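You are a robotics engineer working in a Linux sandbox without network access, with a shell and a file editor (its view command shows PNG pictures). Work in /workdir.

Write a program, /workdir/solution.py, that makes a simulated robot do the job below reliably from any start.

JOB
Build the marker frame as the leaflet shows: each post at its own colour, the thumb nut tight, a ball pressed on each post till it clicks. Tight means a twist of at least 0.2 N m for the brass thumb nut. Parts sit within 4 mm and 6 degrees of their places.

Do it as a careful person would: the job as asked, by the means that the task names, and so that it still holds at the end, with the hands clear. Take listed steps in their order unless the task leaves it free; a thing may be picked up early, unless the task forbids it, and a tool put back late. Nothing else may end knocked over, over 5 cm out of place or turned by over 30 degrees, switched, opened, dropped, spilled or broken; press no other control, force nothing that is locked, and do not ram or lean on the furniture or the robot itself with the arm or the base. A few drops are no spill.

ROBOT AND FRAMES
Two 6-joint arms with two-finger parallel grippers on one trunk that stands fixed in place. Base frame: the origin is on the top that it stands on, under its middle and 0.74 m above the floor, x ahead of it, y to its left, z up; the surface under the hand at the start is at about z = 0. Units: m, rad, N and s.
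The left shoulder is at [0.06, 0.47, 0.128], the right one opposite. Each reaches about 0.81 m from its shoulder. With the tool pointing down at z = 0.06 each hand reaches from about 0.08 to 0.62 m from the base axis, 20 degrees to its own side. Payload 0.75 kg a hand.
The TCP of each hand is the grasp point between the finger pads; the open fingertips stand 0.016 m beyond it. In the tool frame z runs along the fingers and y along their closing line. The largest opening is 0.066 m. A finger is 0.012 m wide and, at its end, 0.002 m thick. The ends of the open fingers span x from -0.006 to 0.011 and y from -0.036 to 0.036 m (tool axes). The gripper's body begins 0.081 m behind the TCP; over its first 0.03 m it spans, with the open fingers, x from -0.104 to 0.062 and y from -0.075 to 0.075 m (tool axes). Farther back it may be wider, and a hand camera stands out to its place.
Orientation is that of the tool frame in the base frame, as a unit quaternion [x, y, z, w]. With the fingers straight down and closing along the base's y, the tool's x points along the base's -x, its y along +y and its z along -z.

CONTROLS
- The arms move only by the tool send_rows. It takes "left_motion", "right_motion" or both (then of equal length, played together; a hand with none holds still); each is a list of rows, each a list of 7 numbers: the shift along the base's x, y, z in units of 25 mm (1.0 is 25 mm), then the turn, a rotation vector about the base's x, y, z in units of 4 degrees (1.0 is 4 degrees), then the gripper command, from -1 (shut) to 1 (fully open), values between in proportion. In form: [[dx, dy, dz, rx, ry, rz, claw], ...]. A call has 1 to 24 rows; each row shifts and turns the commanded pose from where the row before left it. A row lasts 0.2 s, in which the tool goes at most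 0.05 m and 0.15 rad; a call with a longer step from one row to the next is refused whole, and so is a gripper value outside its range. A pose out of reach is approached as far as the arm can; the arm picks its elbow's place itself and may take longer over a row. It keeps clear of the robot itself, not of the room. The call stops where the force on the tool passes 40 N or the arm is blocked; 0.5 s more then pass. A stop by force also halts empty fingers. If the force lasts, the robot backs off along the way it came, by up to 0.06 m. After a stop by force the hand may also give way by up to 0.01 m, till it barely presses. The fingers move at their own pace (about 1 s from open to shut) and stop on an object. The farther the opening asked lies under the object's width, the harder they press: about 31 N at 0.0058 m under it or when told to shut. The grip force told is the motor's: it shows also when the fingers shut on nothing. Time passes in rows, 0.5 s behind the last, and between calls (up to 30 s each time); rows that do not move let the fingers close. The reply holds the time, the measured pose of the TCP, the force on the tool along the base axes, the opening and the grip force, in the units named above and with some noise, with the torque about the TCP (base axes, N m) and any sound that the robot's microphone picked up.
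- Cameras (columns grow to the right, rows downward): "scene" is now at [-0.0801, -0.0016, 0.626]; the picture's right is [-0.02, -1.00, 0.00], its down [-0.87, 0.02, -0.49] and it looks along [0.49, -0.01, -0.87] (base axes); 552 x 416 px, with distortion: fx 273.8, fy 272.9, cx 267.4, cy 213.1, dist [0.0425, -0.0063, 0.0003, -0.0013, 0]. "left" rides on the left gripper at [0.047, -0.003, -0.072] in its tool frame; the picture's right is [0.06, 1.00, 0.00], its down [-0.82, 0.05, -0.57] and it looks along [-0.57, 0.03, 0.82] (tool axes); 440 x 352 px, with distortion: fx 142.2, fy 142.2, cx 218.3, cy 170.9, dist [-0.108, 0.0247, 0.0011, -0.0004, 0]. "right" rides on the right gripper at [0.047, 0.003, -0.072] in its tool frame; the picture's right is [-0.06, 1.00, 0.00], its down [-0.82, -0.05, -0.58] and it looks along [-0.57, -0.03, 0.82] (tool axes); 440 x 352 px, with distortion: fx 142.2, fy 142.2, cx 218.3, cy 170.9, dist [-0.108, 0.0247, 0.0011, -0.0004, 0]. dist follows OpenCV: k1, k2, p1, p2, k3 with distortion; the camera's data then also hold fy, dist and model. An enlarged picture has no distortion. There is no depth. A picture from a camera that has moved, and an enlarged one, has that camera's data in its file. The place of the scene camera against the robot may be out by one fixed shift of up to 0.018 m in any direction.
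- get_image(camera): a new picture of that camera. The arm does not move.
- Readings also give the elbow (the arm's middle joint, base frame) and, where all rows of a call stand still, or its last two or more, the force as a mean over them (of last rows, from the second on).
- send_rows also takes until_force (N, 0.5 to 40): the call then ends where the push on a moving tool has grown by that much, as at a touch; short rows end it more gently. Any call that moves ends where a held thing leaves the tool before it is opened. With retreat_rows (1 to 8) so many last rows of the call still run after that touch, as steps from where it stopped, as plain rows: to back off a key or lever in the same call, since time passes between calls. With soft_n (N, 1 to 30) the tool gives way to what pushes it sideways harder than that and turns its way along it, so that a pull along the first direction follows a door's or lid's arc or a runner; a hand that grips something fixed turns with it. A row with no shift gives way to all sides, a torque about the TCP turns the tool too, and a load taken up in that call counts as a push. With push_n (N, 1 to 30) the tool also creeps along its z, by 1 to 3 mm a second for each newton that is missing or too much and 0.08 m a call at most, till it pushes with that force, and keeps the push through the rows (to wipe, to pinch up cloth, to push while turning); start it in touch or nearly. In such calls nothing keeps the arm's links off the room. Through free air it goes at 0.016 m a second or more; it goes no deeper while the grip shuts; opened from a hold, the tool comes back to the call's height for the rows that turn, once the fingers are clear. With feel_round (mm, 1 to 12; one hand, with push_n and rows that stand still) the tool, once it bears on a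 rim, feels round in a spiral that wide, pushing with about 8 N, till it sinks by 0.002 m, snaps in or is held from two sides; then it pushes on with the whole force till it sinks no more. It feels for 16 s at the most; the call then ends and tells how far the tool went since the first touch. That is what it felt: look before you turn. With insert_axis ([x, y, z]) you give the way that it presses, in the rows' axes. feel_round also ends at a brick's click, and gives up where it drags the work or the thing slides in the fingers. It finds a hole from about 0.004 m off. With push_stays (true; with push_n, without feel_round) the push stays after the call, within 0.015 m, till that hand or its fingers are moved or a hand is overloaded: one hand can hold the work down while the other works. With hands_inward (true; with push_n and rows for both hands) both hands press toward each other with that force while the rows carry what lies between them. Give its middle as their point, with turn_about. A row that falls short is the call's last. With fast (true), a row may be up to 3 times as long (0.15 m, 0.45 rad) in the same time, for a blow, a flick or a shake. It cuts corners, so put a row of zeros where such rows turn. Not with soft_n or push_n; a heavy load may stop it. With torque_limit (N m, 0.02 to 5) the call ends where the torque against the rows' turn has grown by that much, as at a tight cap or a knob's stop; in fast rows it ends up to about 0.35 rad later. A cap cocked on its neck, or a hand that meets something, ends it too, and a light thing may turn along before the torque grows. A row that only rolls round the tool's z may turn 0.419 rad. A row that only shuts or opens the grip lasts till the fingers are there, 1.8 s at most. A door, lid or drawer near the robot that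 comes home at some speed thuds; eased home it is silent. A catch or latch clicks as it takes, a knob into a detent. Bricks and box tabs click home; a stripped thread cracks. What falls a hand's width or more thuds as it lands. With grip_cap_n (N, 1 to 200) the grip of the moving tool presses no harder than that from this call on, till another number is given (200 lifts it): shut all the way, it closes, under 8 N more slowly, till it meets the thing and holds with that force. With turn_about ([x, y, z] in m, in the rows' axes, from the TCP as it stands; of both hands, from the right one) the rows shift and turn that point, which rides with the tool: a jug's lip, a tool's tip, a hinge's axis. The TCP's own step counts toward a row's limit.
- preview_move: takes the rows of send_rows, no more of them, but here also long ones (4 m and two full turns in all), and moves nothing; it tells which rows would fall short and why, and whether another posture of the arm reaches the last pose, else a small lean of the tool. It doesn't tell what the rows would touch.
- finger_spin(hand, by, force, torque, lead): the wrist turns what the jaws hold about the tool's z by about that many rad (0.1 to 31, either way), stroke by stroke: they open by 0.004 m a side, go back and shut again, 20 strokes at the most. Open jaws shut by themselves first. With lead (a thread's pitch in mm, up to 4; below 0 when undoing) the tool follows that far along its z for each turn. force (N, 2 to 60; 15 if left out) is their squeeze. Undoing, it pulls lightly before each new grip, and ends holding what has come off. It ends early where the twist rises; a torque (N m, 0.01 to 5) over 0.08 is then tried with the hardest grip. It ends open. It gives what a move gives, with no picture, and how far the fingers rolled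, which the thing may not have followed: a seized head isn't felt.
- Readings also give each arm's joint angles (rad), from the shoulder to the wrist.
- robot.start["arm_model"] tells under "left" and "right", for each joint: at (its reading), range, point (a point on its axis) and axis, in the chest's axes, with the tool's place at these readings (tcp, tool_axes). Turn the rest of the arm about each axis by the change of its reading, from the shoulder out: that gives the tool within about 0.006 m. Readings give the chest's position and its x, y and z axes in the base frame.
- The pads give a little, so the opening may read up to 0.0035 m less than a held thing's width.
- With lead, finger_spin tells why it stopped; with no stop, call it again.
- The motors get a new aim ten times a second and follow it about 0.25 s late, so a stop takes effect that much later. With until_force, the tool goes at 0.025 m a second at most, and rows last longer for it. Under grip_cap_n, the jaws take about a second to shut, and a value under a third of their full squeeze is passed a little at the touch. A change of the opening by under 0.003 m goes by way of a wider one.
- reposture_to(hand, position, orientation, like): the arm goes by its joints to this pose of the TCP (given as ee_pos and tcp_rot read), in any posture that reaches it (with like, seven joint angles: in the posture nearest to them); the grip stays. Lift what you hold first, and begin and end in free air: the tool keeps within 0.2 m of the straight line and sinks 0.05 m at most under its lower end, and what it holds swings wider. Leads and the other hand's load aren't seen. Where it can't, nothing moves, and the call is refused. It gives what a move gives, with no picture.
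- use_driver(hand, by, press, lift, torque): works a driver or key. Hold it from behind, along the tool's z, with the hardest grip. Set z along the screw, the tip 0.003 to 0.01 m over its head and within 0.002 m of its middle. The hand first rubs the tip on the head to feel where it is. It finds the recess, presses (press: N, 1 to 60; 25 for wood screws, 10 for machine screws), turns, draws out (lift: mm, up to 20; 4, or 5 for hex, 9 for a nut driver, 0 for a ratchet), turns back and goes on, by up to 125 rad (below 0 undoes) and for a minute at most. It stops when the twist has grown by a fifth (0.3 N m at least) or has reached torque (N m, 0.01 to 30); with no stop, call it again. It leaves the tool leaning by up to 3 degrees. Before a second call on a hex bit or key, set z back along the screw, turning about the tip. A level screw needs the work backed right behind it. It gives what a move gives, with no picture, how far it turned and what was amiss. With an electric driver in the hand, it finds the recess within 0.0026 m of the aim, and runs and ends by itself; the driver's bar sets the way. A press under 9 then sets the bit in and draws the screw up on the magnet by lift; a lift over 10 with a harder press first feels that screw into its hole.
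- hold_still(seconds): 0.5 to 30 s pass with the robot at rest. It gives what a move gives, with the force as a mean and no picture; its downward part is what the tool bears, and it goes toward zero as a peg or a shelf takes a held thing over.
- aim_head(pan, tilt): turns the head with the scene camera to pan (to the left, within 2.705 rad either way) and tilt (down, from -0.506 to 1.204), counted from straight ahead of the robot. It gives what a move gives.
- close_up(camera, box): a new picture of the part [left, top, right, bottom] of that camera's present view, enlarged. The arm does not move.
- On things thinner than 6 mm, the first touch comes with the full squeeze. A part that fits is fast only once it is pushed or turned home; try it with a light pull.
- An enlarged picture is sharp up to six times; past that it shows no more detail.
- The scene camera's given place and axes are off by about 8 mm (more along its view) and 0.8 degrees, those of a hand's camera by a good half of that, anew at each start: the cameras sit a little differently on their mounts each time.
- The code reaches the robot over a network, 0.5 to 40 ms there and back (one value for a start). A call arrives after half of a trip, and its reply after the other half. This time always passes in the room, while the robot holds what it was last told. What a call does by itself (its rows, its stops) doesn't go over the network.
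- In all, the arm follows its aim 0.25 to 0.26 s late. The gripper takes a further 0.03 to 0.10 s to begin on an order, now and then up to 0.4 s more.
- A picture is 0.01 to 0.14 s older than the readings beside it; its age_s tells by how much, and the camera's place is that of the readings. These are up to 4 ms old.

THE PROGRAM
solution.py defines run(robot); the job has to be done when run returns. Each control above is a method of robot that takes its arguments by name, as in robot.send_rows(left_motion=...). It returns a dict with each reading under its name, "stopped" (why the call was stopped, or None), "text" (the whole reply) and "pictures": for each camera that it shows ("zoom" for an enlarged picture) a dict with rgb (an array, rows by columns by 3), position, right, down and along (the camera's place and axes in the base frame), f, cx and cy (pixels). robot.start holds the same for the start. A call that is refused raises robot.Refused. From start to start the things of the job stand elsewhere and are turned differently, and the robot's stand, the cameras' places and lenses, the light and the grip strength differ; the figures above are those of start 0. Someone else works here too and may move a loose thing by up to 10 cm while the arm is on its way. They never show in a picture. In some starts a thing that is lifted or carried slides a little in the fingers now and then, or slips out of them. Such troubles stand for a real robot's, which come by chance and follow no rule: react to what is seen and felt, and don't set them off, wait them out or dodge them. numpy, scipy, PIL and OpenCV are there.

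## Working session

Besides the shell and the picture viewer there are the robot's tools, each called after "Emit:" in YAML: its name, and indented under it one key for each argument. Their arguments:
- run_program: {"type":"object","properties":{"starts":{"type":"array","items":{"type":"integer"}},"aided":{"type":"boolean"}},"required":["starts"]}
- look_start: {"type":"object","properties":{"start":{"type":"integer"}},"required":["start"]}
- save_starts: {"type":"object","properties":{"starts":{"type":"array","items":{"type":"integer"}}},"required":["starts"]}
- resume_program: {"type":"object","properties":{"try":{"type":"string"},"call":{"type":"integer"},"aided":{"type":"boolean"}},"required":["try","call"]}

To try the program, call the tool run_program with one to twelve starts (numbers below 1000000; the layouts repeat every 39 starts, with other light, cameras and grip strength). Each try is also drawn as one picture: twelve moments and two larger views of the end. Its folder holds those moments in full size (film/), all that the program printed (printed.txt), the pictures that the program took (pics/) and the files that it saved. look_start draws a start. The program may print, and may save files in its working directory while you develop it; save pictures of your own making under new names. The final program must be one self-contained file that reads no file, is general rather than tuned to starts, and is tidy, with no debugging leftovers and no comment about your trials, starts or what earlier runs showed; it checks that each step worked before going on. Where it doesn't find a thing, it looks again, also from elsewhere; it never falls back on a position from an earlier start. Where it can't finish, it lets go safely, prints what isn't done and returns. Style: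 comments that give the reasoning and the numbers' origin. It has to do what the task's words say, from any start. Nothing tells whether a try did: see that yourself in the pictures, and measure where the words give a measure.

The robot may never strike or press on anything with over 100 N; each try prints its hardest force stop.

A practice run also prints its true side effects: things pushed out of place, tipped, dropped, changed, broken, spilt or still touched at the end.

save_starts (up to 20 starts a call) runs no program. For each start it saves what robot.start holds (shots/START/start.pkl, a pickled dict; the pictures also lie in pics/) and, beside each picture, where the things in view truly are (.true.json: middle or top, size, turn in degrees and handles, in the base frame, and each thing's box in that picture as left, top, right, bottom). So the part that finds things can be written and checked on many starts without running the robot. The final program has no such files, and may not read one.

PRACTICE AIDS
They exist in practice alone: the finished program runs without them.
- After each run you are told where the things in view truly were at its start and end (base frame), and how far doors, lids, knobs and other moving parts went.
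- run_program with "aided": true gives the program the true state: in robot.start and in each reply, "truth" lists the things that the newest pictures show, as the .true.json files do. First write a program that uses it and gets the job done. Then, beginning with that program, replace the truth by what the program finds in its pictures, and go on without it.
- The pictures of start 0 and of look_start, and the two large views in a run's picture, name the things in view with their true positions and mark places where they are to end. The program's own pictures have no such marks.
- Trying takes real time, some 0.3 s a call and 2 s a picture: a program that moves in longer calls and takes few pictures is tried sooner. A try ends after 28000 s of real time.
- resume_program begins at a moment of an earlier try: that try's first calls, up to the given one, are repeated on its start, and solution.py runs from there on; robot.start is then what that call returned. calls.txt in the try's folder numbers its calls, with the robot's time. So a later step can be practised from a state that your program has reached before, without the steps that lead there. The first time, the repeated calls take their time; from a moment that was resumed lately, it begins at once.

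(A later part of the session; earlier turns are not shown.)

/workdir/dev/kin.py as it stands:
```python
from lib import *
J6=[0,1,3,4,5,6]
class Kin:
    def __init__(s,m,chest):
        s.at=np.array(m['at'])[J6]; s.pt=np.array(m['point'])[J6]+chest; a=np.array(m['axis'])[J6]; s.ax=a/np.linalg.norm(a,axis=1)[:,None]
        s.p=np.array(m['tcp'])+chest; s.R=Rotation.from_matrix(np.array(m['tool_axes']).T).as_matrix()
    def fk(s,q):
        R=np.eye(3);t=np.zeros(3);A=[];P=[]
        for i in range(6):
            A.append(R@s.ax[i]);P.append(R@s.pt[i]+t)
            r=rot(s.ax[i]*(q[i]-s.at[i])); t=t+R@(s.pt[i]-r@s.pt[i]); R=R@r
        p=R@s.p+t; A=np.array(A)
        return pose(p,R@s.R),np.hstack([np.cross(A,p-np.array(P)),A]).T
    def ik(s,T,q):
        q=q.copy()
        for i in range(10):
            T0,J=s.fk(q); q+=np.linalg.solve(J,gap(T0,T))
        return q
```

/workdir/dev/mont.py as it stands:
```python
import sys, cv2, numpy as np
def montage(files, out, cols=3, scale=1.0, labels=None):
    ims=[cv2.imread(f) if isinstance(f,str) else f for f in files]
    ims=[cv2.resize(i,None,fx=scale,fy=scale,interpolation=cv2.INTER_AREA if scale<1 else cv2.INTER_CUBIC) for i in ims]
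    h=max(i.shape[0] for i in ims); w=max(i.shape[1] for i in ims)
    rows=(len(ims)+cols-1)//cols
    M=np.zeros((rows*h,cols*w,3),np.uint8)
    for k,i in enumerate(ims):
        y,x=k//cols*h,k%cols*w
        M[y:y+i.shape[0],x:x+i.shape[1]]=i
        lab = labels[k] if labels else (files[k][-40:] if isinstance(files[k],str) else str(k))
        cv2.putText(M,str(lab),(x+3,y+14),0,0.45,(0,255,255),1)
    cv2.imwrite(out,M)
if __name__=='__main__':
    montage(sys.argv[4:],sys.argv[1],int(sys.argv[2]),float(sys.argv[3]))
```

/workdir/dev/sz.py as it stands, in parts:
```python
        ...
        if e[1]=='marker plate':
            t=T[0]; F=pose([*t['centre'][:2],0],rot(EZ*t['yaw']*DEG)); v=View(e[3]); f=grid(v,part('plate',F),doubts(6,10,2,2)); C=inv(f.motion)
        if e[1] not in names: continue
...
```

```bash
cd /workdir/dev; sed -i 's/C=inv(f.motion)/f=Fit([v],[part("plate",f.frame)],doubts(5,10,3,3)); C=F@inv(f.frame)/' sz.py; python3 sz.py | paste - - 
```

```text
2 level 0.63 [-1.88  0.92 -1.12]	2 bar 0.99 [ 1.4   1.28 -1.94]
2 blue 0.79 [1.24 3.76 0.4 ]	2 blue 0.77 [2.64 4.85 1.2 ]
2 nut 0.68 [ 2.22  0.78 -0.76]	14 level 0.78 [-1.51 -0.47 -2.6 ]
14 bar 0.98 [ 0.06 -0.01 -1.46]	14 blue 0.76 [2.64 4.52 1.28]
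14 blue 0.73 [3.47 4.43 1.79]	14 nut 0.69 [ 0.07 -0.02 -1.31]
19 level 0.48 [-0.47  0.69 -0.9 ]	19 bar 0.99 [ 1.42  0.58 -3.72]
19 blue 0.79 [2.81 4.17 0.74]	19 blue 0.79 [4.19 4.89 1.51]
19 nut 0.94 [-0.46  0.89 -1.29]	24 level 0.67 [ 0.7  -0.03 -2.57]
24 bar 0.98 [-0.54 -0.8  -3.35]	24 blue 0.77 [3.95 4.94 1.89]
24 blue 0.64 [ 1.24  0.98 -0.  ]	24 nut 0.97 [-2.12 -0.44 -0.04]
24 ball 0.69 [-0.99 -0.21 -1.71]	24 ball 0.76 [-0.97 -0.49 -2.72]
24 ball 0.70 [-1.79 -0.41 -1.25]	rms 0.426 support 0.89 min 0.63 r=11.86(0.02) h=17.28(0.09) b=3.07(0.02)
rms 0.417 support 0.81 min 0.58 r=12.98(0.01) c=4.31(0.04) b=3.36(0.02) cr=7.91(0.05) z=0.32(0.04) b2=3.41(0.03)	rms 0.277 support 0.92 min 0.72 r=12.38(0.01) s=6.96(0.03) e=-17.56(0.07)
rms 0.296 support 0.84 min 0.70 r=4.96(0.02) l=86.12(0.36)	rms 0.180 support 0.99 min 0.97 a=-72.82(0.07) b=106.62(0.09) w=11.89(0.04) z=0.33(0.09) t=12.22(0.10) r=10.31(0.02) x=93.83(0.11) h0=-7.54(0.10) h1=4.07(0.11) hw=5.75(0.07)
```

View /workdir/view/a.png

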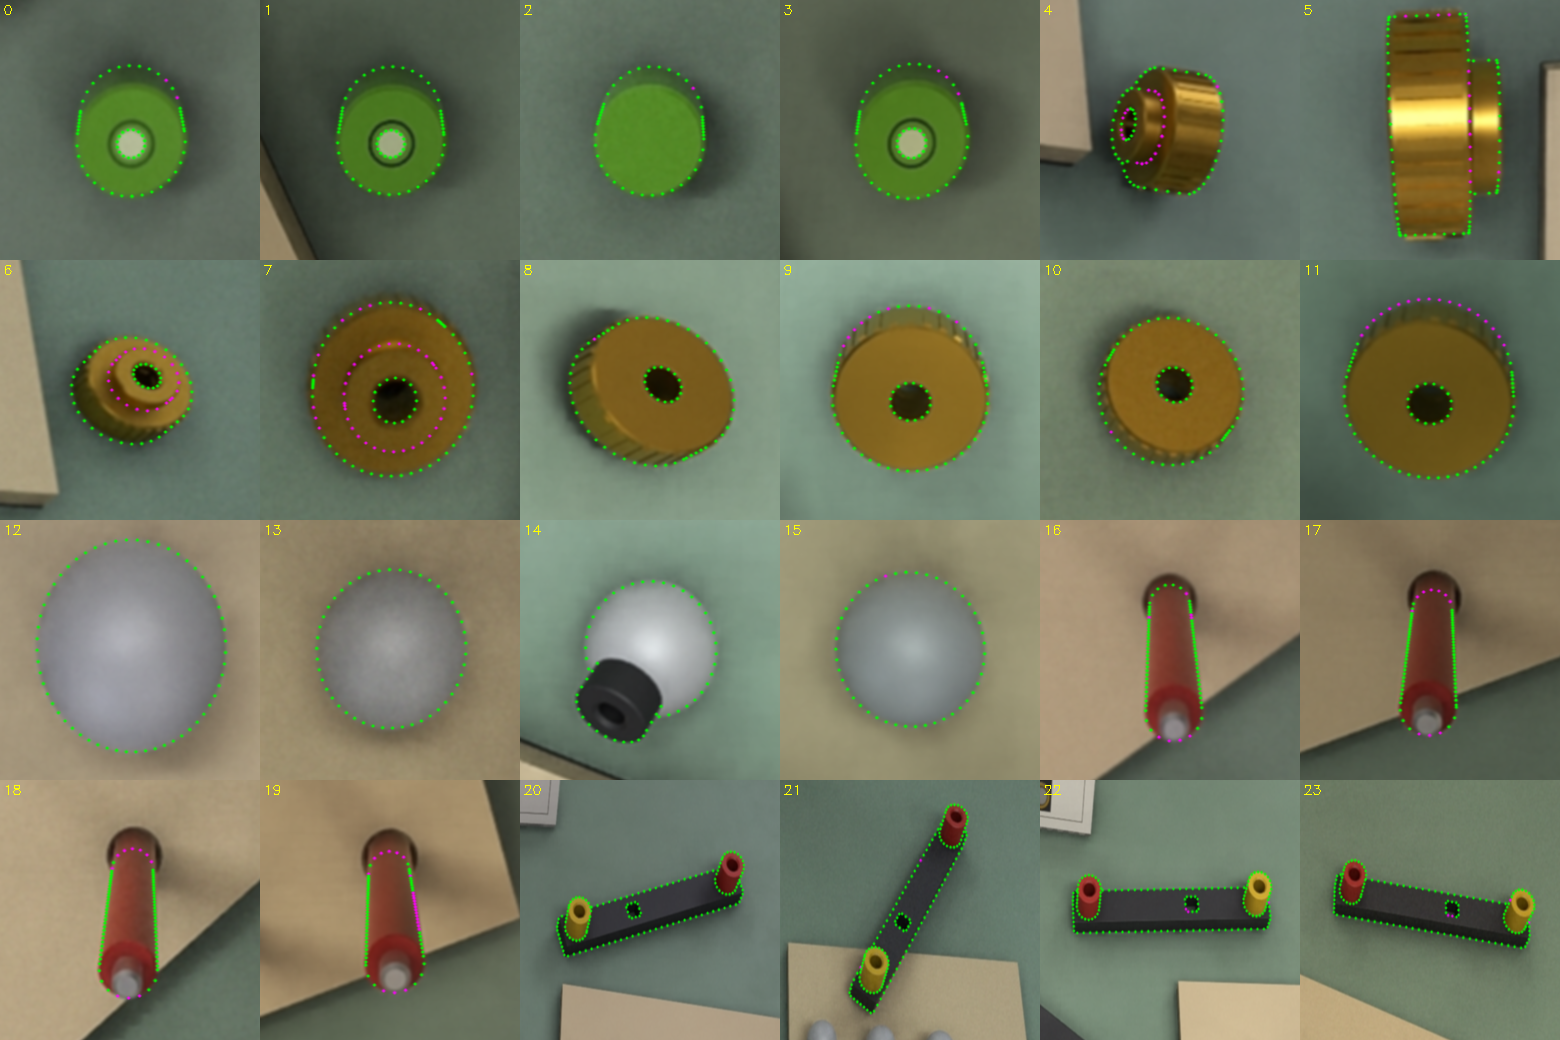

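```bash
cd /workdir && ls && cat dev/mk.sh && cat src/a_geometry.py
```

```text
dev
pics
runs
shots
solution.py
src
start0
view
#!/bin/bash
# usage: mk.sh [tail file]  -> concatenates src into solution.py
cd /workdir
cat src/[a-y]*.py > solution.py
cat ${1:-src/z_main.py} >> solution.py
python3 -c "import ast;ast.parse(open('/workdir/solution.py').read())"
import itertools

import cv2
import numpy as np
from scipy.spatial.transform import Rotation

MM = 0.001
DEG = np.pi / 180
EX, EY, EZ = np.eye(3)


# ---------------------------------------------------------------- rigid poses

def rot(vector):
    return cv2.Rodrigues(np.asarray(vector, float))[0]


def rotvec(matrix):
    return Rotation.from_matrix(matrix[:3, :3]).as_rotvec()


def pose(place=(0, 0, 0), turn=None):
    out = np.eye(4)
    out[:3, 3] = place
    if turn is not None:
        out[:3, :3] = turn
    return out


def inv(frame):
    return pose(-frame[:3, 3] @ frame[:3, :3], frame[:3, :3].T)


def apply(frame, points):
    return np.asarray(points) @ frame[:3, :3].T + frame[:3, 3]


def norm(vectors):
    return np.sqrt(np.sum(np.square(vectors), axis=-1))


def unit(vectors):
    return vectors / np.maximum(norm(vectors), 1e-12)[..., None]


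def shifted(frame, by):
    return pose(frame[:3, 3] + by, frame[:3, :3])


def nudged(frame, step):
    """The frame shifted by step[:3] and turned about its own origin by step[3:]."""
    return pose(frame[:3, 3] + step[:3], rot(step[3:]) @ frame[:3, :3])


def gap(frame, goal):
    """The step with which nudged() takes frame to goal."""
    return np.r_[goal[:3, 3] - frame[:3, 3], rotvec(goal[:3, :3] @ frame[:3, :3].T)]


def turned(frame, vector, about):
    turn = rot(vector)
    return pose(about - turn @ about, turn) @ frame


def swing(start, end):
    """The rotation vector of the shortest turn from one direction to another."""
    axis = np.cross(start, end)
    if norm(axis) < 1e-9:
        return np.zeros(3) if start @ end > 0 else np.pi * unit(np.cross(start, [0.6, 0.8, 0]))
    return unit(axis) * np.arctan2(norm(axis), start @ end)


def standing(place, axis=EZ):
    return pose(place, rot(swing(EZ, axis)))


def tilt(frame):
    return np.arccos(np.clip(frame[2, 2], -1, 1))


def heading(angle):
    return np.array([np.cos(angle), np.sin(angle), 0.0])


def wrap(angle):
    return (angle + np.pi) % (2 * np.pi) - np.pi


def pointing_down(place, yaw, lean=0.0):
    """A tool pose with the fingers down; a positive lean lowers the camera's side."""
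    return pose(place, rot(EZ * yaw) @ np.diag([-1.0, 1.0, -1.0]) @ rot(-EY * lean))


# --------------------------------------------------------------------- solids
# Things are modelled as a few solids each. A solid tells where rays hit it
# (what hides what), how far points are from it (clearance), and its edges as
# seen from an eye: points, tangents and the direction that leads off it.

def circle(centre, radius, step, across=(EX, EY)):
    count = int(np.clip(2 * np.pi * abs(radius) / step, 16, 90))
    angle = np.arange(count)[:, None] * 2 * np.pi / count
    out = np.cos(angle) * across[0] + np.sin(angle) * across[1]
    along = np.cos(angle) * across[1] - np.sin(angle) * across[0]
    return np.hstack([centre + radius * out, along, out])


def line(start, end, out, step):
    count = int(np.clip(norm(end - start) / step, 2, 30))
    share = (np.arange(count)[:, None] + 0.5) / count
    rest = np.tile(np.r_[unit(end - start), out], (count, 1))
    return np.hstack([start + share * (end - start), rest])


class Cylinder:
    """Upright in its thing's frame, sizes in mm. `traced` names the edges to fit."""

    def __init__(self, colour, radius, low, high, at=(0, 0), traced="outline", bore=0.0):
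        self.colour, self.traced = colour, traced
        self.radius, self.bore, self.half = radius * MM, bore * MM, (high - low) / 2 * MM
        self.centre = np.array([*at, (low + high) / 2]) * MM
        self.reach = np.hypot(self.radius, self.half)

    def hit(self, eye, rays):
        eye = eye - self.centre
        a = np.maximum(rays[:, 0] ** 2 + rays[:, 1] ** 2, 1e-12)
        b = rays[:, :2] @ eye[:2]
        square = b * b - a * (eye[:2] @ eye[:2] - self.radius ** 2)
        root = np.sqrt(np.maximum(square, 0))
        caps = (np.array([[-self.half], [self.half]]) - eye[2]) / (rays[:, 2] + 1e-12)
        near = np.maximum((-b - root) / a, caps.min(0))
        far = np.minimum((-b + root) / a, caps.max(0))
        return np.where((square > 0) & (near <= far) & (far > 0), near, np.inf)

    def distance(self, points):
        points = points - self.centre
        side, end = norm(points[:, :2]) - self.radius, np.abs(points[:, 2]) - self.half
        outside = np.hypot(np.maximum(side, 0), np.maximum(end, 0))
        return outside + np.minimum(np.maximum(side, end), 0)

    def edges(self, eye, step):
        eye = eye - self.centre
        for sign in (1, -1):
            middle = self.centre + sign * self.half * EZ
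            facing = sign * eye[2] > self.half
            if facing and self.bore:
                yield "hole", circle(middle, self.bore, step)
            rim = circle(middle, self.radius, step)
            # A rim is outline where just one of the cap and the wall faces the eye.
            outline = (rim[:, 6:8] @ eye[:2] > self.radius) != facing
            if self.traced == "cap":
                if facing:
                    yield self.colour, rim
            elif self.traced:
                yield self.colour, rim[outline]
        away = norm(eye[:2])
        if self.traced == "outline" and away > self.radius * 1.05:
            for sign in (1, -1):
                out = heading(np.arctan2(eye[1], eye[0]) + sign * np.arccos(self.radius / away))
                middle = self.centre + out * self.radius
                yield self.colour, line(middle - self.half * EZ, middle + self.half * EZ, out, step)


class Sphere:
    def __init__(self, colour, radius):
        self.colour, self.traced = colour, "outline"
        self.radius = self.reach = radius * MM
        self.centre = np.zeros(3)

    def hit(self, eye, rays):
        b = rays @ eye
        square = b * b - (eye @ eye - self.radius ** 2)
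        return np.where((square > 0) & (b < 0), -b - np.sqrt(np.abs(square)), np.inf)

    def distance(self, points):
        return norm(points) - self.radius

    def edges(self, eye, step):
        share = min((self.radius / norm(eye)) ** 2, 0.99)
        first = unit(np.cross(eye, [0.6, 0.8, 0.01]))
        across = first, np.cross(unit(eye), first)
        yield self.colour, circle(eye * share, self.radius * np.sqrt(1 - share), step, across)


class Prism:
    """The convex solid between two polygons with matching corners, in mm."""

    def __init__(self, colour, base, cap, traced="outline"):
        self.colour, self.traced = colour, traced
        self.corners = np.array([*base, *cap], float) * MM
        self.centre = self.corners.mean(0)
        self.reach = norm(self.corners - self.centre).max()
        n = len(base)
        faces = [list(range(n, 2 * n)), list(range(n))]
        faces += [[i, (i + 1) % n, n + (i + 1) % n, n + i] for i in range(n)]
        middles = np.array([self.corners[face].mean(0) for face in faces])
        normals = np.array([np.linalg.svd(self.corners[face] - middle)[2][2]
                            for face, middle in zip(faces, middles)])
        self.normals = normals * np.sign(np.sum(normals * (middles - self.centre), 1))[:, None]
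        self.offsets = np.sum(self.normals * middles, 1)
        self.seams = [(i, j, *sorted(set(faces[i]) & set(faces[j])))
                      for i, j in itertools.combinations(range(n + 2), 2)
                      if len(set(faces[i]) & set(faces[j])) == 2]

    def hit(self, eye, rays):
        slope = rays @ self.normals.T + 1e-12
        reach = (self.offsets - self.normals @ eye) / slope
        near = np.where(slope < 0, reach, -np.inf).max(1)
        far = np.where(slope > 0, reach, np.inf).min(1)
        return np.where((near <= far) & (far > 0), near, np.inf)

    def distance(self, points):
        return (points @ self.normals.T - self.offsets).max(1)

    def edges(self, eye, step):
        facing = self.normals @ eye > self.offsets
        for i, j, a, b in self.seams:
            if (i == 0 and facing[0]) if self.traced == "cap" else facing[i] != facing[j]:
                seen, other = (i, j) if facing[i] else (j, i)
                out = unit(np.cross(self.corners[b] - self.corners[a], self.normals[seen]))
                out *= np.sign(out @ self.normals[other])
                yield self.colour, line(self.corners[a], self.corners[b], out, step)


def slab(colour, outline, low, high, traced="outline"):
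    return Prism(colour, [(*p, low) for p in outline], [(*p, high) for p in outline], traced)


def box(colour, x, y, z, traced="outline"):
    return slab(colour, [(x[0], y[0]), (x[1], y[0]), (x[1], y[1]), (x[0], y[1])], *z, traced)


class Thing:
    def __init__(self, kind, solids, frame):
        self.kind, self.solids, self.frame = kind, solids, frame

    @property
    def place(self):
        return self.frame[:3, 3]

    @property
    def axis(self):
        return self.frame[:3, 2]

    def at(self, frame):
        return Thing(self.kind, self.solids, frame)

    def hit(self, eye, rays):
        eye, rays = apply(inv(self.frame), eye), rays @ self.frame[:3, :3]
        return np.min([solid.hit(eye, rays) for solid in self.solids], axis=0)

    def distance(self, points):
        points = apply(inv(self.frame), points)
        return np.min([solid.distance(points) for solid in self.solids], axis=0)
```

```bash
cd /workdir && cat src/b_models.py src/c_vision.py dev/lib.py dev/kin.py
```

```text
# ------------------------------------------------------------------ the parts
# Sizes in mm, measured by fitting these same models to close-ups. Each part's
# z is up in the finished frame. The plate's x points away from its arrow.

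PLATE_TOP, SOCKET_DEPTH, HEAD_TOP, BAR_THICKNESS, STUD_TOP = 11, 18, 81, 12, 109
PLATE_SOCKETS = [("red", (-75, 48)), ("blue", (0, 48)), ("yellow", (75, -48)),
                 ("blue", (-75, -48)), (None, (75, 48)), (None, (0, -48))]
BAR_SOCKETS = [("yellow", (-60, 0)), ("red", (95, 0))]
RING_AT = (62, 0)
POST_LENGTHS = {"yellow": 45, "blue": 65, "red": 85}  # up to the shoulder under the pin
PIN_LENGTH, BALL_RADIUS, STEM_END = 7, 12.5, 17.5

SOLIDS = {
    "plate": [
        box("dark", (-95, 95), (-68, 68), (0.9, 10)),  # its edges are rounded by 1 mm
        *(Cylinder("light", 10.37, 10, PLATE_TOP + SOCKET_DEPTH, at, "cap")
          for _, at in PLATE_SOCKETS),
        *(Cylinder(paint, 17.5, 10, 11.35, at, "cap") for paint, at in PLATE_SOCKETS if paint),
        slab("light", [(-82.65, 0), (-39.8, -20.35), (-39.8, 20.35)], 10, 11.6, "cap"),
        Cylinder("light", 15.5, 10, 15.7, RING_AT, "cap"),
        box("light", (-10, 10), (-10, 10), (10, 75), None),
        box("light", (-21.75, 35.9), (-11.9, 11.9), (74, HEAD_TOP - 0.25), "cap"),
        box("light", (-5, 5), (-5, 5), (HEAD_TOP, HEAD_TOP + 10), None),
        Cylinder("light", 3, HEAD_TOP, STUD_TOP, traced=None)],
    "bar": [
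        box("dark", (-72, 107), (-12, 12), (0, BAR_THICKNESS)),
        *(Cylinder(paint, 10.3, BAR_THICKNESS, BAR_THICKNESS + SOCKET_DEPTH, at)
          for paint, at in BAR_SOCKETS)],
    "level": [Cylinder("green", 12, 0, 18), Cylinder("light", 3, 17, 18.1, traced="cap")],
    "nut": [Cylinder("brass", 13, 4, 14, bore=3.2), Cylinder("brass", 7.5, 0, 4, bore=3.2)],
    "ball": [Sphere("grey", BALL_RADIUS), Cylinder("dark", 7, -STEM_END, -9)],
    **{paint: [Cylinder(paint, 5, 0, length),
               Cylinder("light", 2.5, length, length + PIN_LENGTH, traced=None)]
       for paint, length in POST_LENGTHS.items()},
}


def part(kind, frame):
    return Thing(kind, SOLIDS[kind], frame)


# ------------------------------------------------------------------- pictures

def ramp(value, zero, one):
    return np.clip((value - zero) / (one - zero), 0, 1)


# Hue, its tolerance (degrees), and the saturations over which a pixel goes from
# "not this paint" to "this paint". Bare wood shares the hue of yellow and
# brass but stays under a saturation of 0.42.
PAINTS = {"red": (0, 22, 0.25, 0.5), "blue": (222, 25, 0.2, 0.45), "yellow": (47, 18, 0.42, 0.62),
          "brass": (41, 20, 0.42, 0.62), "green": (100, 28, 0.3, 0.5)}


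def likeness(colour, rgb):
    """From 0 to 1: how much white-balanced pixels look like the named surface."""
    shape = rgb.shape[:-1]
    hsv = cv2.cvtColor(np.float32(rgb).reshape(-1, 1, 3), cv2.COLOR_RGB2HSV)
    hue, saturation, value = (hsv[:, 0, i].reshape(shape) for i in range(3))
    saturation = saturation * value / (value + 6)  # near black, grain alone gives colour
    if colour in PAINTS:
        middle, tolerance, low, high = PAINTS[colour]
        off = np.abs((hue - middle + 180) % 360 - 180)
        return ramp(off, tolerance, 0.6 * tolerance) * ramp(saturation, low, high)
    if colour == "grey":
        # Grey picks up a bluish cast in the shade; the mat and the wood never do.
        bluish = ramp(np.abs(hue - 250), 70, 40)
        return ramp(saturation - 0.08 * bluish, 0.2, 0.05) * ramp(value, 40, 75)
    lightness = ramp(np.log(value + 10), np.log(15), np.log(265))
    return lightness if colour == "light" else 1 - lightness


class View:
    """A picture, its lens, and the pose of its camera (x right, y down, z along)."""

    def __init__(self, picture, gains=1.0):
        self.rgb = cv2.GaussianBlur(np.float32(picture["rgb"] * gains), (0, 0), 0.7)
        self.size = np.array(self.rgb.shape[1::-1])
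        self.focal = np.array([picture["f"], picture.get("fy", picture["f"])])
        self.middle = np.array([picture["cx"], picture["cy"]]) - 0.5  # told from the corner
        self.lens = np.array(picture.get("dist", np.zeros(5)), float)
        axes = np.array([picture["right"], picture["down"], picture["along"]]).T
        self.frame = pose(picture["position"], Rotation.from_matrix(axes).as_matrix())
        self.riders = []  # what moves with the camera and blocks its sight, in its frame

    @property
    def eye(self):
        return self.frame[:3, 3]

    def project(self, points):
        local = (points - self.eye) @ self.frame[:3, :3]
        flat = np.clip(local[..., :2] / np.maximum(local[..., 2:], 1e-4), -4, 4)
        if self.lens.any():
            k1, k2, p1, p2, k3 = self.lens
            x, y = flat[..., 0], flat[..., 1]
            r2 = x * x + y * y
            radial = 1 + r2 * (k1 + r2 * (k2 + r2 * k3))
            flat = np.stack([x * radial + 2 * p1 * x * y + p2 * (r2 + 2 * x * x),
                             y * radial + 2 * p2 * x * y + p1 * (r2 + 2 * y * y)], -1)
        return flat * self.focal + self.middle

    def rays(self, pixels):
        flat = (np.asarray(pixels, float) - self.middle) / self.focal
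        flat = cv2.undistortPoints(flat.reshape(-1, 1, 2), np.eye(3), self.lens).reshape(flat.shape)
        return unit(np.concatenate([flat, np.ones_like(flat[..., :1])], -1)) @ self.frame[:3, :3].T

    def at_height(self, pixels, height):
        rays = self.rays(pixels)
        return self.eye + rays * ((height - self.eye[2]) / np.minimum(rays[..., 2:], -1e-3))

    def pixel_size(self, point):
        return max((point - self.eye) @ self.frame[:3, 2], 0.03) / self.focal[0]

    def inside(self, pixels, margin=0):
        return np.all((pixels >= margin) & (pixels <= self.size - 1 - margin), axis=-1)

    def sample(self, pixels):
        pixels = np.float32(pixels)
        grid = pixels.reshape(-1, pixels.shape[-2], 2)
        rgb = cv2.remap(self.rgb, grid, None, cv2.INTER_LINEAR, borderMode=cv2.BORDER_REPLICATE)
        return rgb.reshape(*pixels.shape[:-1], 3)

    def unhidden(self, points, things):
        rays, reach = unit(points - self.eye), norm(points - self.eye)
        clear = np.ones(len(points), bool)
        for thing in [*things, *(rider.at(self.frame @ rider.frame) for rider in self.riders)]:
            clear &= thing.hit(self.eye, rays) > reach - 0.8 * MM
        return clear


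# ------------------------------------------------------ fitting models to edges

class Outline:
    """The edges of some things that a view should show, sampled every few pixels."""

    def __init__(self, view, things, others=(), spacing=5):
        self.view = view
        rows, colours = [np.zeros((0, 9))], []
        for thing in things:
            eye, turn = apply(inv(thing.frame), view.eye), thing.frame[:3, :3].T
            for solid in thing.solids:
                step = spacing * view.pixel_size(apply(thing.frame, solid.centre))
                for colour, edge in solid.edges(eye, step) if solid.traced else ():
                    rows.append(np.hstack([apply(thing.frame, edge[:, :3]),
                                           edge[:, 3:6] @ turn, edge[:, 6:] @ turn]))
                    colours += [colour] * len(edge)
        points, along, out = np.hsplit(np.vstack(rows), 3)
        pixels = view.project(points)
        normals = unit(view.project(points + 1e-4 * along) - pixels)[:, ::-1] * [1, -1]
        normals *= np.sign(np.sum(normals * (view.project(points + 1e-4 * out) - pixels), 1))[:, None]
        keep = view.inside(pixels, 3) & view.unhidden(points + 1e-4 * out, [*things, *others])
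        self.points, self.pixels, self.normals = points[keep], pixels[keep], normals[keep]
        self.colours = np.array(colours, str)[keep]

    def search(self, reach):
        """Rates every pixel up to `reach` along each normal as that point's edge."""
        side = 3  # pixels from an edge at which its two sides are judged
        self.steps = np.arange(-reach, reach + 1)
        steps = np.arange(-reach - side, reach + side + 1)
        strip = self.pixels[:, None] + steps[:, None] * self.normals[:, None]
        across = (self.normals[:, ::-1] * [1.2, -1.2])[:, None]
        rgb = sum(self.view.sample(strip + k * across) for k in (-1, 0, 1)) / 3
        slope = norm(rgb[:, 2:] - rgb[:, :-2])
        before, here, after = (slope[:, side - 1 + k:][:, :len(self.steps)] for k in (-1, 0, 1))
        self.offsets = self.steps + np.clip(
            0.5 * (after - before) / np.maximum(2 * here - before - after, 1e-3), -0.5, 0.5)
        self.rating = (here >= before) * (here >= after) * ramp(here, 2.5, 6) * here / (here + 12)
        for colour in set(self.colours):
            mine = self.colours == colour
            like = likeness(colour, rgb[mine])
            fall = like[:, :-2 * side] - like[:, 2 * side:]
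            self.rating[mine] *= ramp(fall, 0.01, 0.4 if colour in PAINTS else 0.15)

    def match(self, moved, spread):
        """For points shifted by `moved` pixels: the nearest good edges and their ratings."""
        rating = self.rating * np.exp(-0.5 * ((self.offsets - moved[:, None]) / spread) ** 2)
        best = np.arange(len(moved)), rating.argmax(1)
        return self.offsets[best], rating[best]

    def slopes(self, about):
        """Pixels along the normals for each shift, and each turn about a point."""
        arms = self.points - about
        moves = [np.broadcast_to(e, arms.shape) for e in np.eye(3)]
        moves += [np.cross(e, arms) for e in np.eye(3)]
        pixels = self.view.project(self.points + 1e-6 * np.array(moves))
        return np.sum((pixels - self.pixels) * self.normals, -1).T / 1e-6


class Fit:
    """Moves things, as one body, till their edges lie on those in the views.

    `doubt` holds the standard deviations of the guess: three of shift, then
    three of turn about the first thing's origin, along `axes`. The result is
    the `motion`, the first thing's new `frame`, the `support` (the share of
    edge points that found their edge), their `count`, and the `weight` (inverse
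    covariance) that the pictures alone give.
    """

    def __init__(self, views, things, doubt, others=(), axes=np.eye(3)):
        first = things[0].frame
        basis = np.kron(np.eye(2), axes) * doubt
        state = np.zeros(6)  # in units of the doubt
        self.frame, self.motion = first, np.eye(4)
        self.support, self.count, self.weight = 0.0, 0, np.zeros((6, 6))
        for attempt in range(5):
            now = [thing.at(self.motion @ thing.frame) for thing in things]
            outlines = [Outline(view, now, others) for view in views]
            outlines = [outline for outline in outlines if len(outline.points)]
            if sum(len(outline.points) for outline in outlines) < 8:
                self.support = 0.0
                return
            raw = np.vstack([outline.slopes(self.frame[:3, 3]) for outline in outlines])
            slopes = raw @ basis
            spread = np.clip(np.percentile(norm(slopes), 80), 2, 22) if attempt == 0 else 2.0
            for outline in outlines:
                outline.search(int(2.5 * spread) + 2)
            edges = outlines[0]
            edges.rating = np.vstack([outline.rating for outline in outlines])
            edges.offsets = np.vstack([outline.offsets for outline in outlines])
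            step, weights, misses = self.settle(edges, slopes, state, spread)
            state = state + step
            self.frame = nudged(first, basis @ state)
            self.motion = self.frame @ inv(first)
            found = (weights > 0.08) & (np.abs(misses) < 1.2)
            self.support, self.count = found.mean(), found.sum()
            self.weight = (raw.T * weights) @ raw
            if attempt and np.abs(slopes @ step).max() < 1.0:
                break

    @staticmethod
    def settle(edges, slopes, state, spread):
        """Weighted least squares, looking for edges in an ever narrower band."""
        step = np.zeros(6)
        for width in np.geomspace(1.5 * spread, 1.0, 6 + int(spread)):
            offsets, weights = edges.match(slopes @ step, width)
            weighted = slopes.T * weights / width ** 2
            step = np.linalg.solve(weighted @ slopes + np.eye(6), weighted @ offsets - state)
        return step, weights, offsets - slopes @ step


def doubts(across, along, lean, spin):
    """Standard deviations for Fit from mm across and along z and degrees of lean and spin."""
    return np.array([across * MM, across * MM, along * MM, lean * DEG, lean * DEG, spin * DEG])


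import glob,pickle,sys,time
for _f in sorted(glob.glob('/workdir/src/[a-y]*.py')): exec(compile(open(_f).read(),_f,'exec'))
np.set_printoptions(precision=2,suppress=True,linewidth=200)
from mont import montage
def draw(view,things,others=(),scale=2,im=None):
    if im is None: im=cv2.resize(np.uint8(np.clip(view.rgb[:,:,::-1],0,255)),None,fx=scale,fy=scale,interpolation=cv2.INTER_CUBIC)
    o=Outline(view,things,others)
    if len(o.points):
        o.search(4); off,w=o.match(np.zeros(len(o.points)),1.0)
        for p,a,b in zip(o.pixels,off,w):
            cv2.circle(im,tuple(np.int32(np.round(((p+.5)*scale-.5)*16))),16,(0,255,0) if b>.08 and abs(a)<1.2 else (255,0,255),-1,cv2.LINE_AA,4)
    return im
def refine(groups,build,P,free,doubt=doubts(5,5,5,5),iters=5,sig=1.0,others=None,reach=4,verbose=True):
    """groups: list of [views, frame]; joint refinement of size parameters."""
    P=dict(P)
    for it in range(iters):
        H=np.eye(len(free))/sig**2; b=np.zeros(len(free)); ss=[];sup=[]
        S0=build(P); Sd=[build({**P,k:P[k]+1e-4}) for k in free]
        for g in groups:
            for v in g[0]:
                if not hasattr(v,'m0'): v.m0=v.middle.copy()
                v.middle=v.m0+[P.get('ox',0),P.get('oy',0)]
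            oth=g[2] if len(g)>2 else ()
            f=Fit(g[0],[Thing('x',S0,g[1])],doubt,oth); g[1]=f.frame; sup.append(f.support)
            A=[];B=[];r=[];W=[]
            for v in g[0]:
                o=Outline(v,[Thing('x',S0,g[1])],oth); od=[Outline(v,[Thing('x',S,g[1])],oth) for S in Sd]
                if not len(o.points) or any(len(d.points)!=len(o.points) for d in od): continue
                o.search(reach); off,w=o.match(np.zeros(len(o.points)),reach/2.5 if it<2 else .8)
                J=np.array([np.sum((d.pixels-o.pixels)*o.normals,1)/1e-4 for d in od]).T
                for i,k in enumerate(('ox','oy')):
                    if k in free: J[:,free.index(k)]=o.normals[:,i]
                A.append(o.slopes(g[1][:3,3])*doubt);B.append(J);r.append(off);W.append(w)
            if not A: continue
            A,B,r,W=np.vstack(A),np.vstack(B),np.concatenate(r),np.concatenate(W)
            Ai=np.linalg.inv((A.T*W)@A+np.eye(6)); C=(B.T*W)@A
            H+=(B.T*W)@B-C@Ai@C.T; b+=(B.T*W)@r-C@Ai@((A.T*W)@r); ss.append(np.sqrt((W*r*r).sum()/W.sum()))
        for k,d in zip(free,np.linalg.solve(H,b)): P[k]+=d
    print('rms %.3f support %.2f min %.2f'%(np.mean(ss),np.mean(sup),np.min(sup)),' '.join('%s=%.2f(%.2f)'%(k,P[k],s*.4) for k,s in zip(free,np.sqrt(np.diag(np.linalg.inv(H))))))
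    return P
from lib import *
J6=[0,1,3,4,5,6]
class Kin:
    def __init__(s,m,chest):
        s.at=np.array(m['at'])[J6]; s.pt=np.array(m['point'])[J6]+chest; a=np.array(m['axis'])[J6]; s.ax=a/np.linalg.norm(a,axis=1)[:,None]
        s.p=np.array(m['tcp'])+chest; s.R=Rotation.from_matrix(np.array(m['tool_axes']).T).as_matrix()
    def fk(s,q):
        R=np.eye(3);t=np.zeros(3);A=[];P=[]
        for i in range(6):
            A.append(R@s.ax[i]);P.append(R@s.pt[i]+t)
            r=rot(s.ax[i]*(q[i]-s.at[i])); t=t+R@(s.pt[i]-r@s.pt[i]); R=R@r
        p=R@s.p+t; A=np.array(A)
        return pose(p,R@s.R),np.hstack([np.cross(A,p-np.array(P)),A]).T
    def ik(s,T,q):
        q=q.copy()
        for i in range(10):
            T0,J=s.fk(q); q+=np.linalg.solve(J,gap(T0,T))
        return q
```

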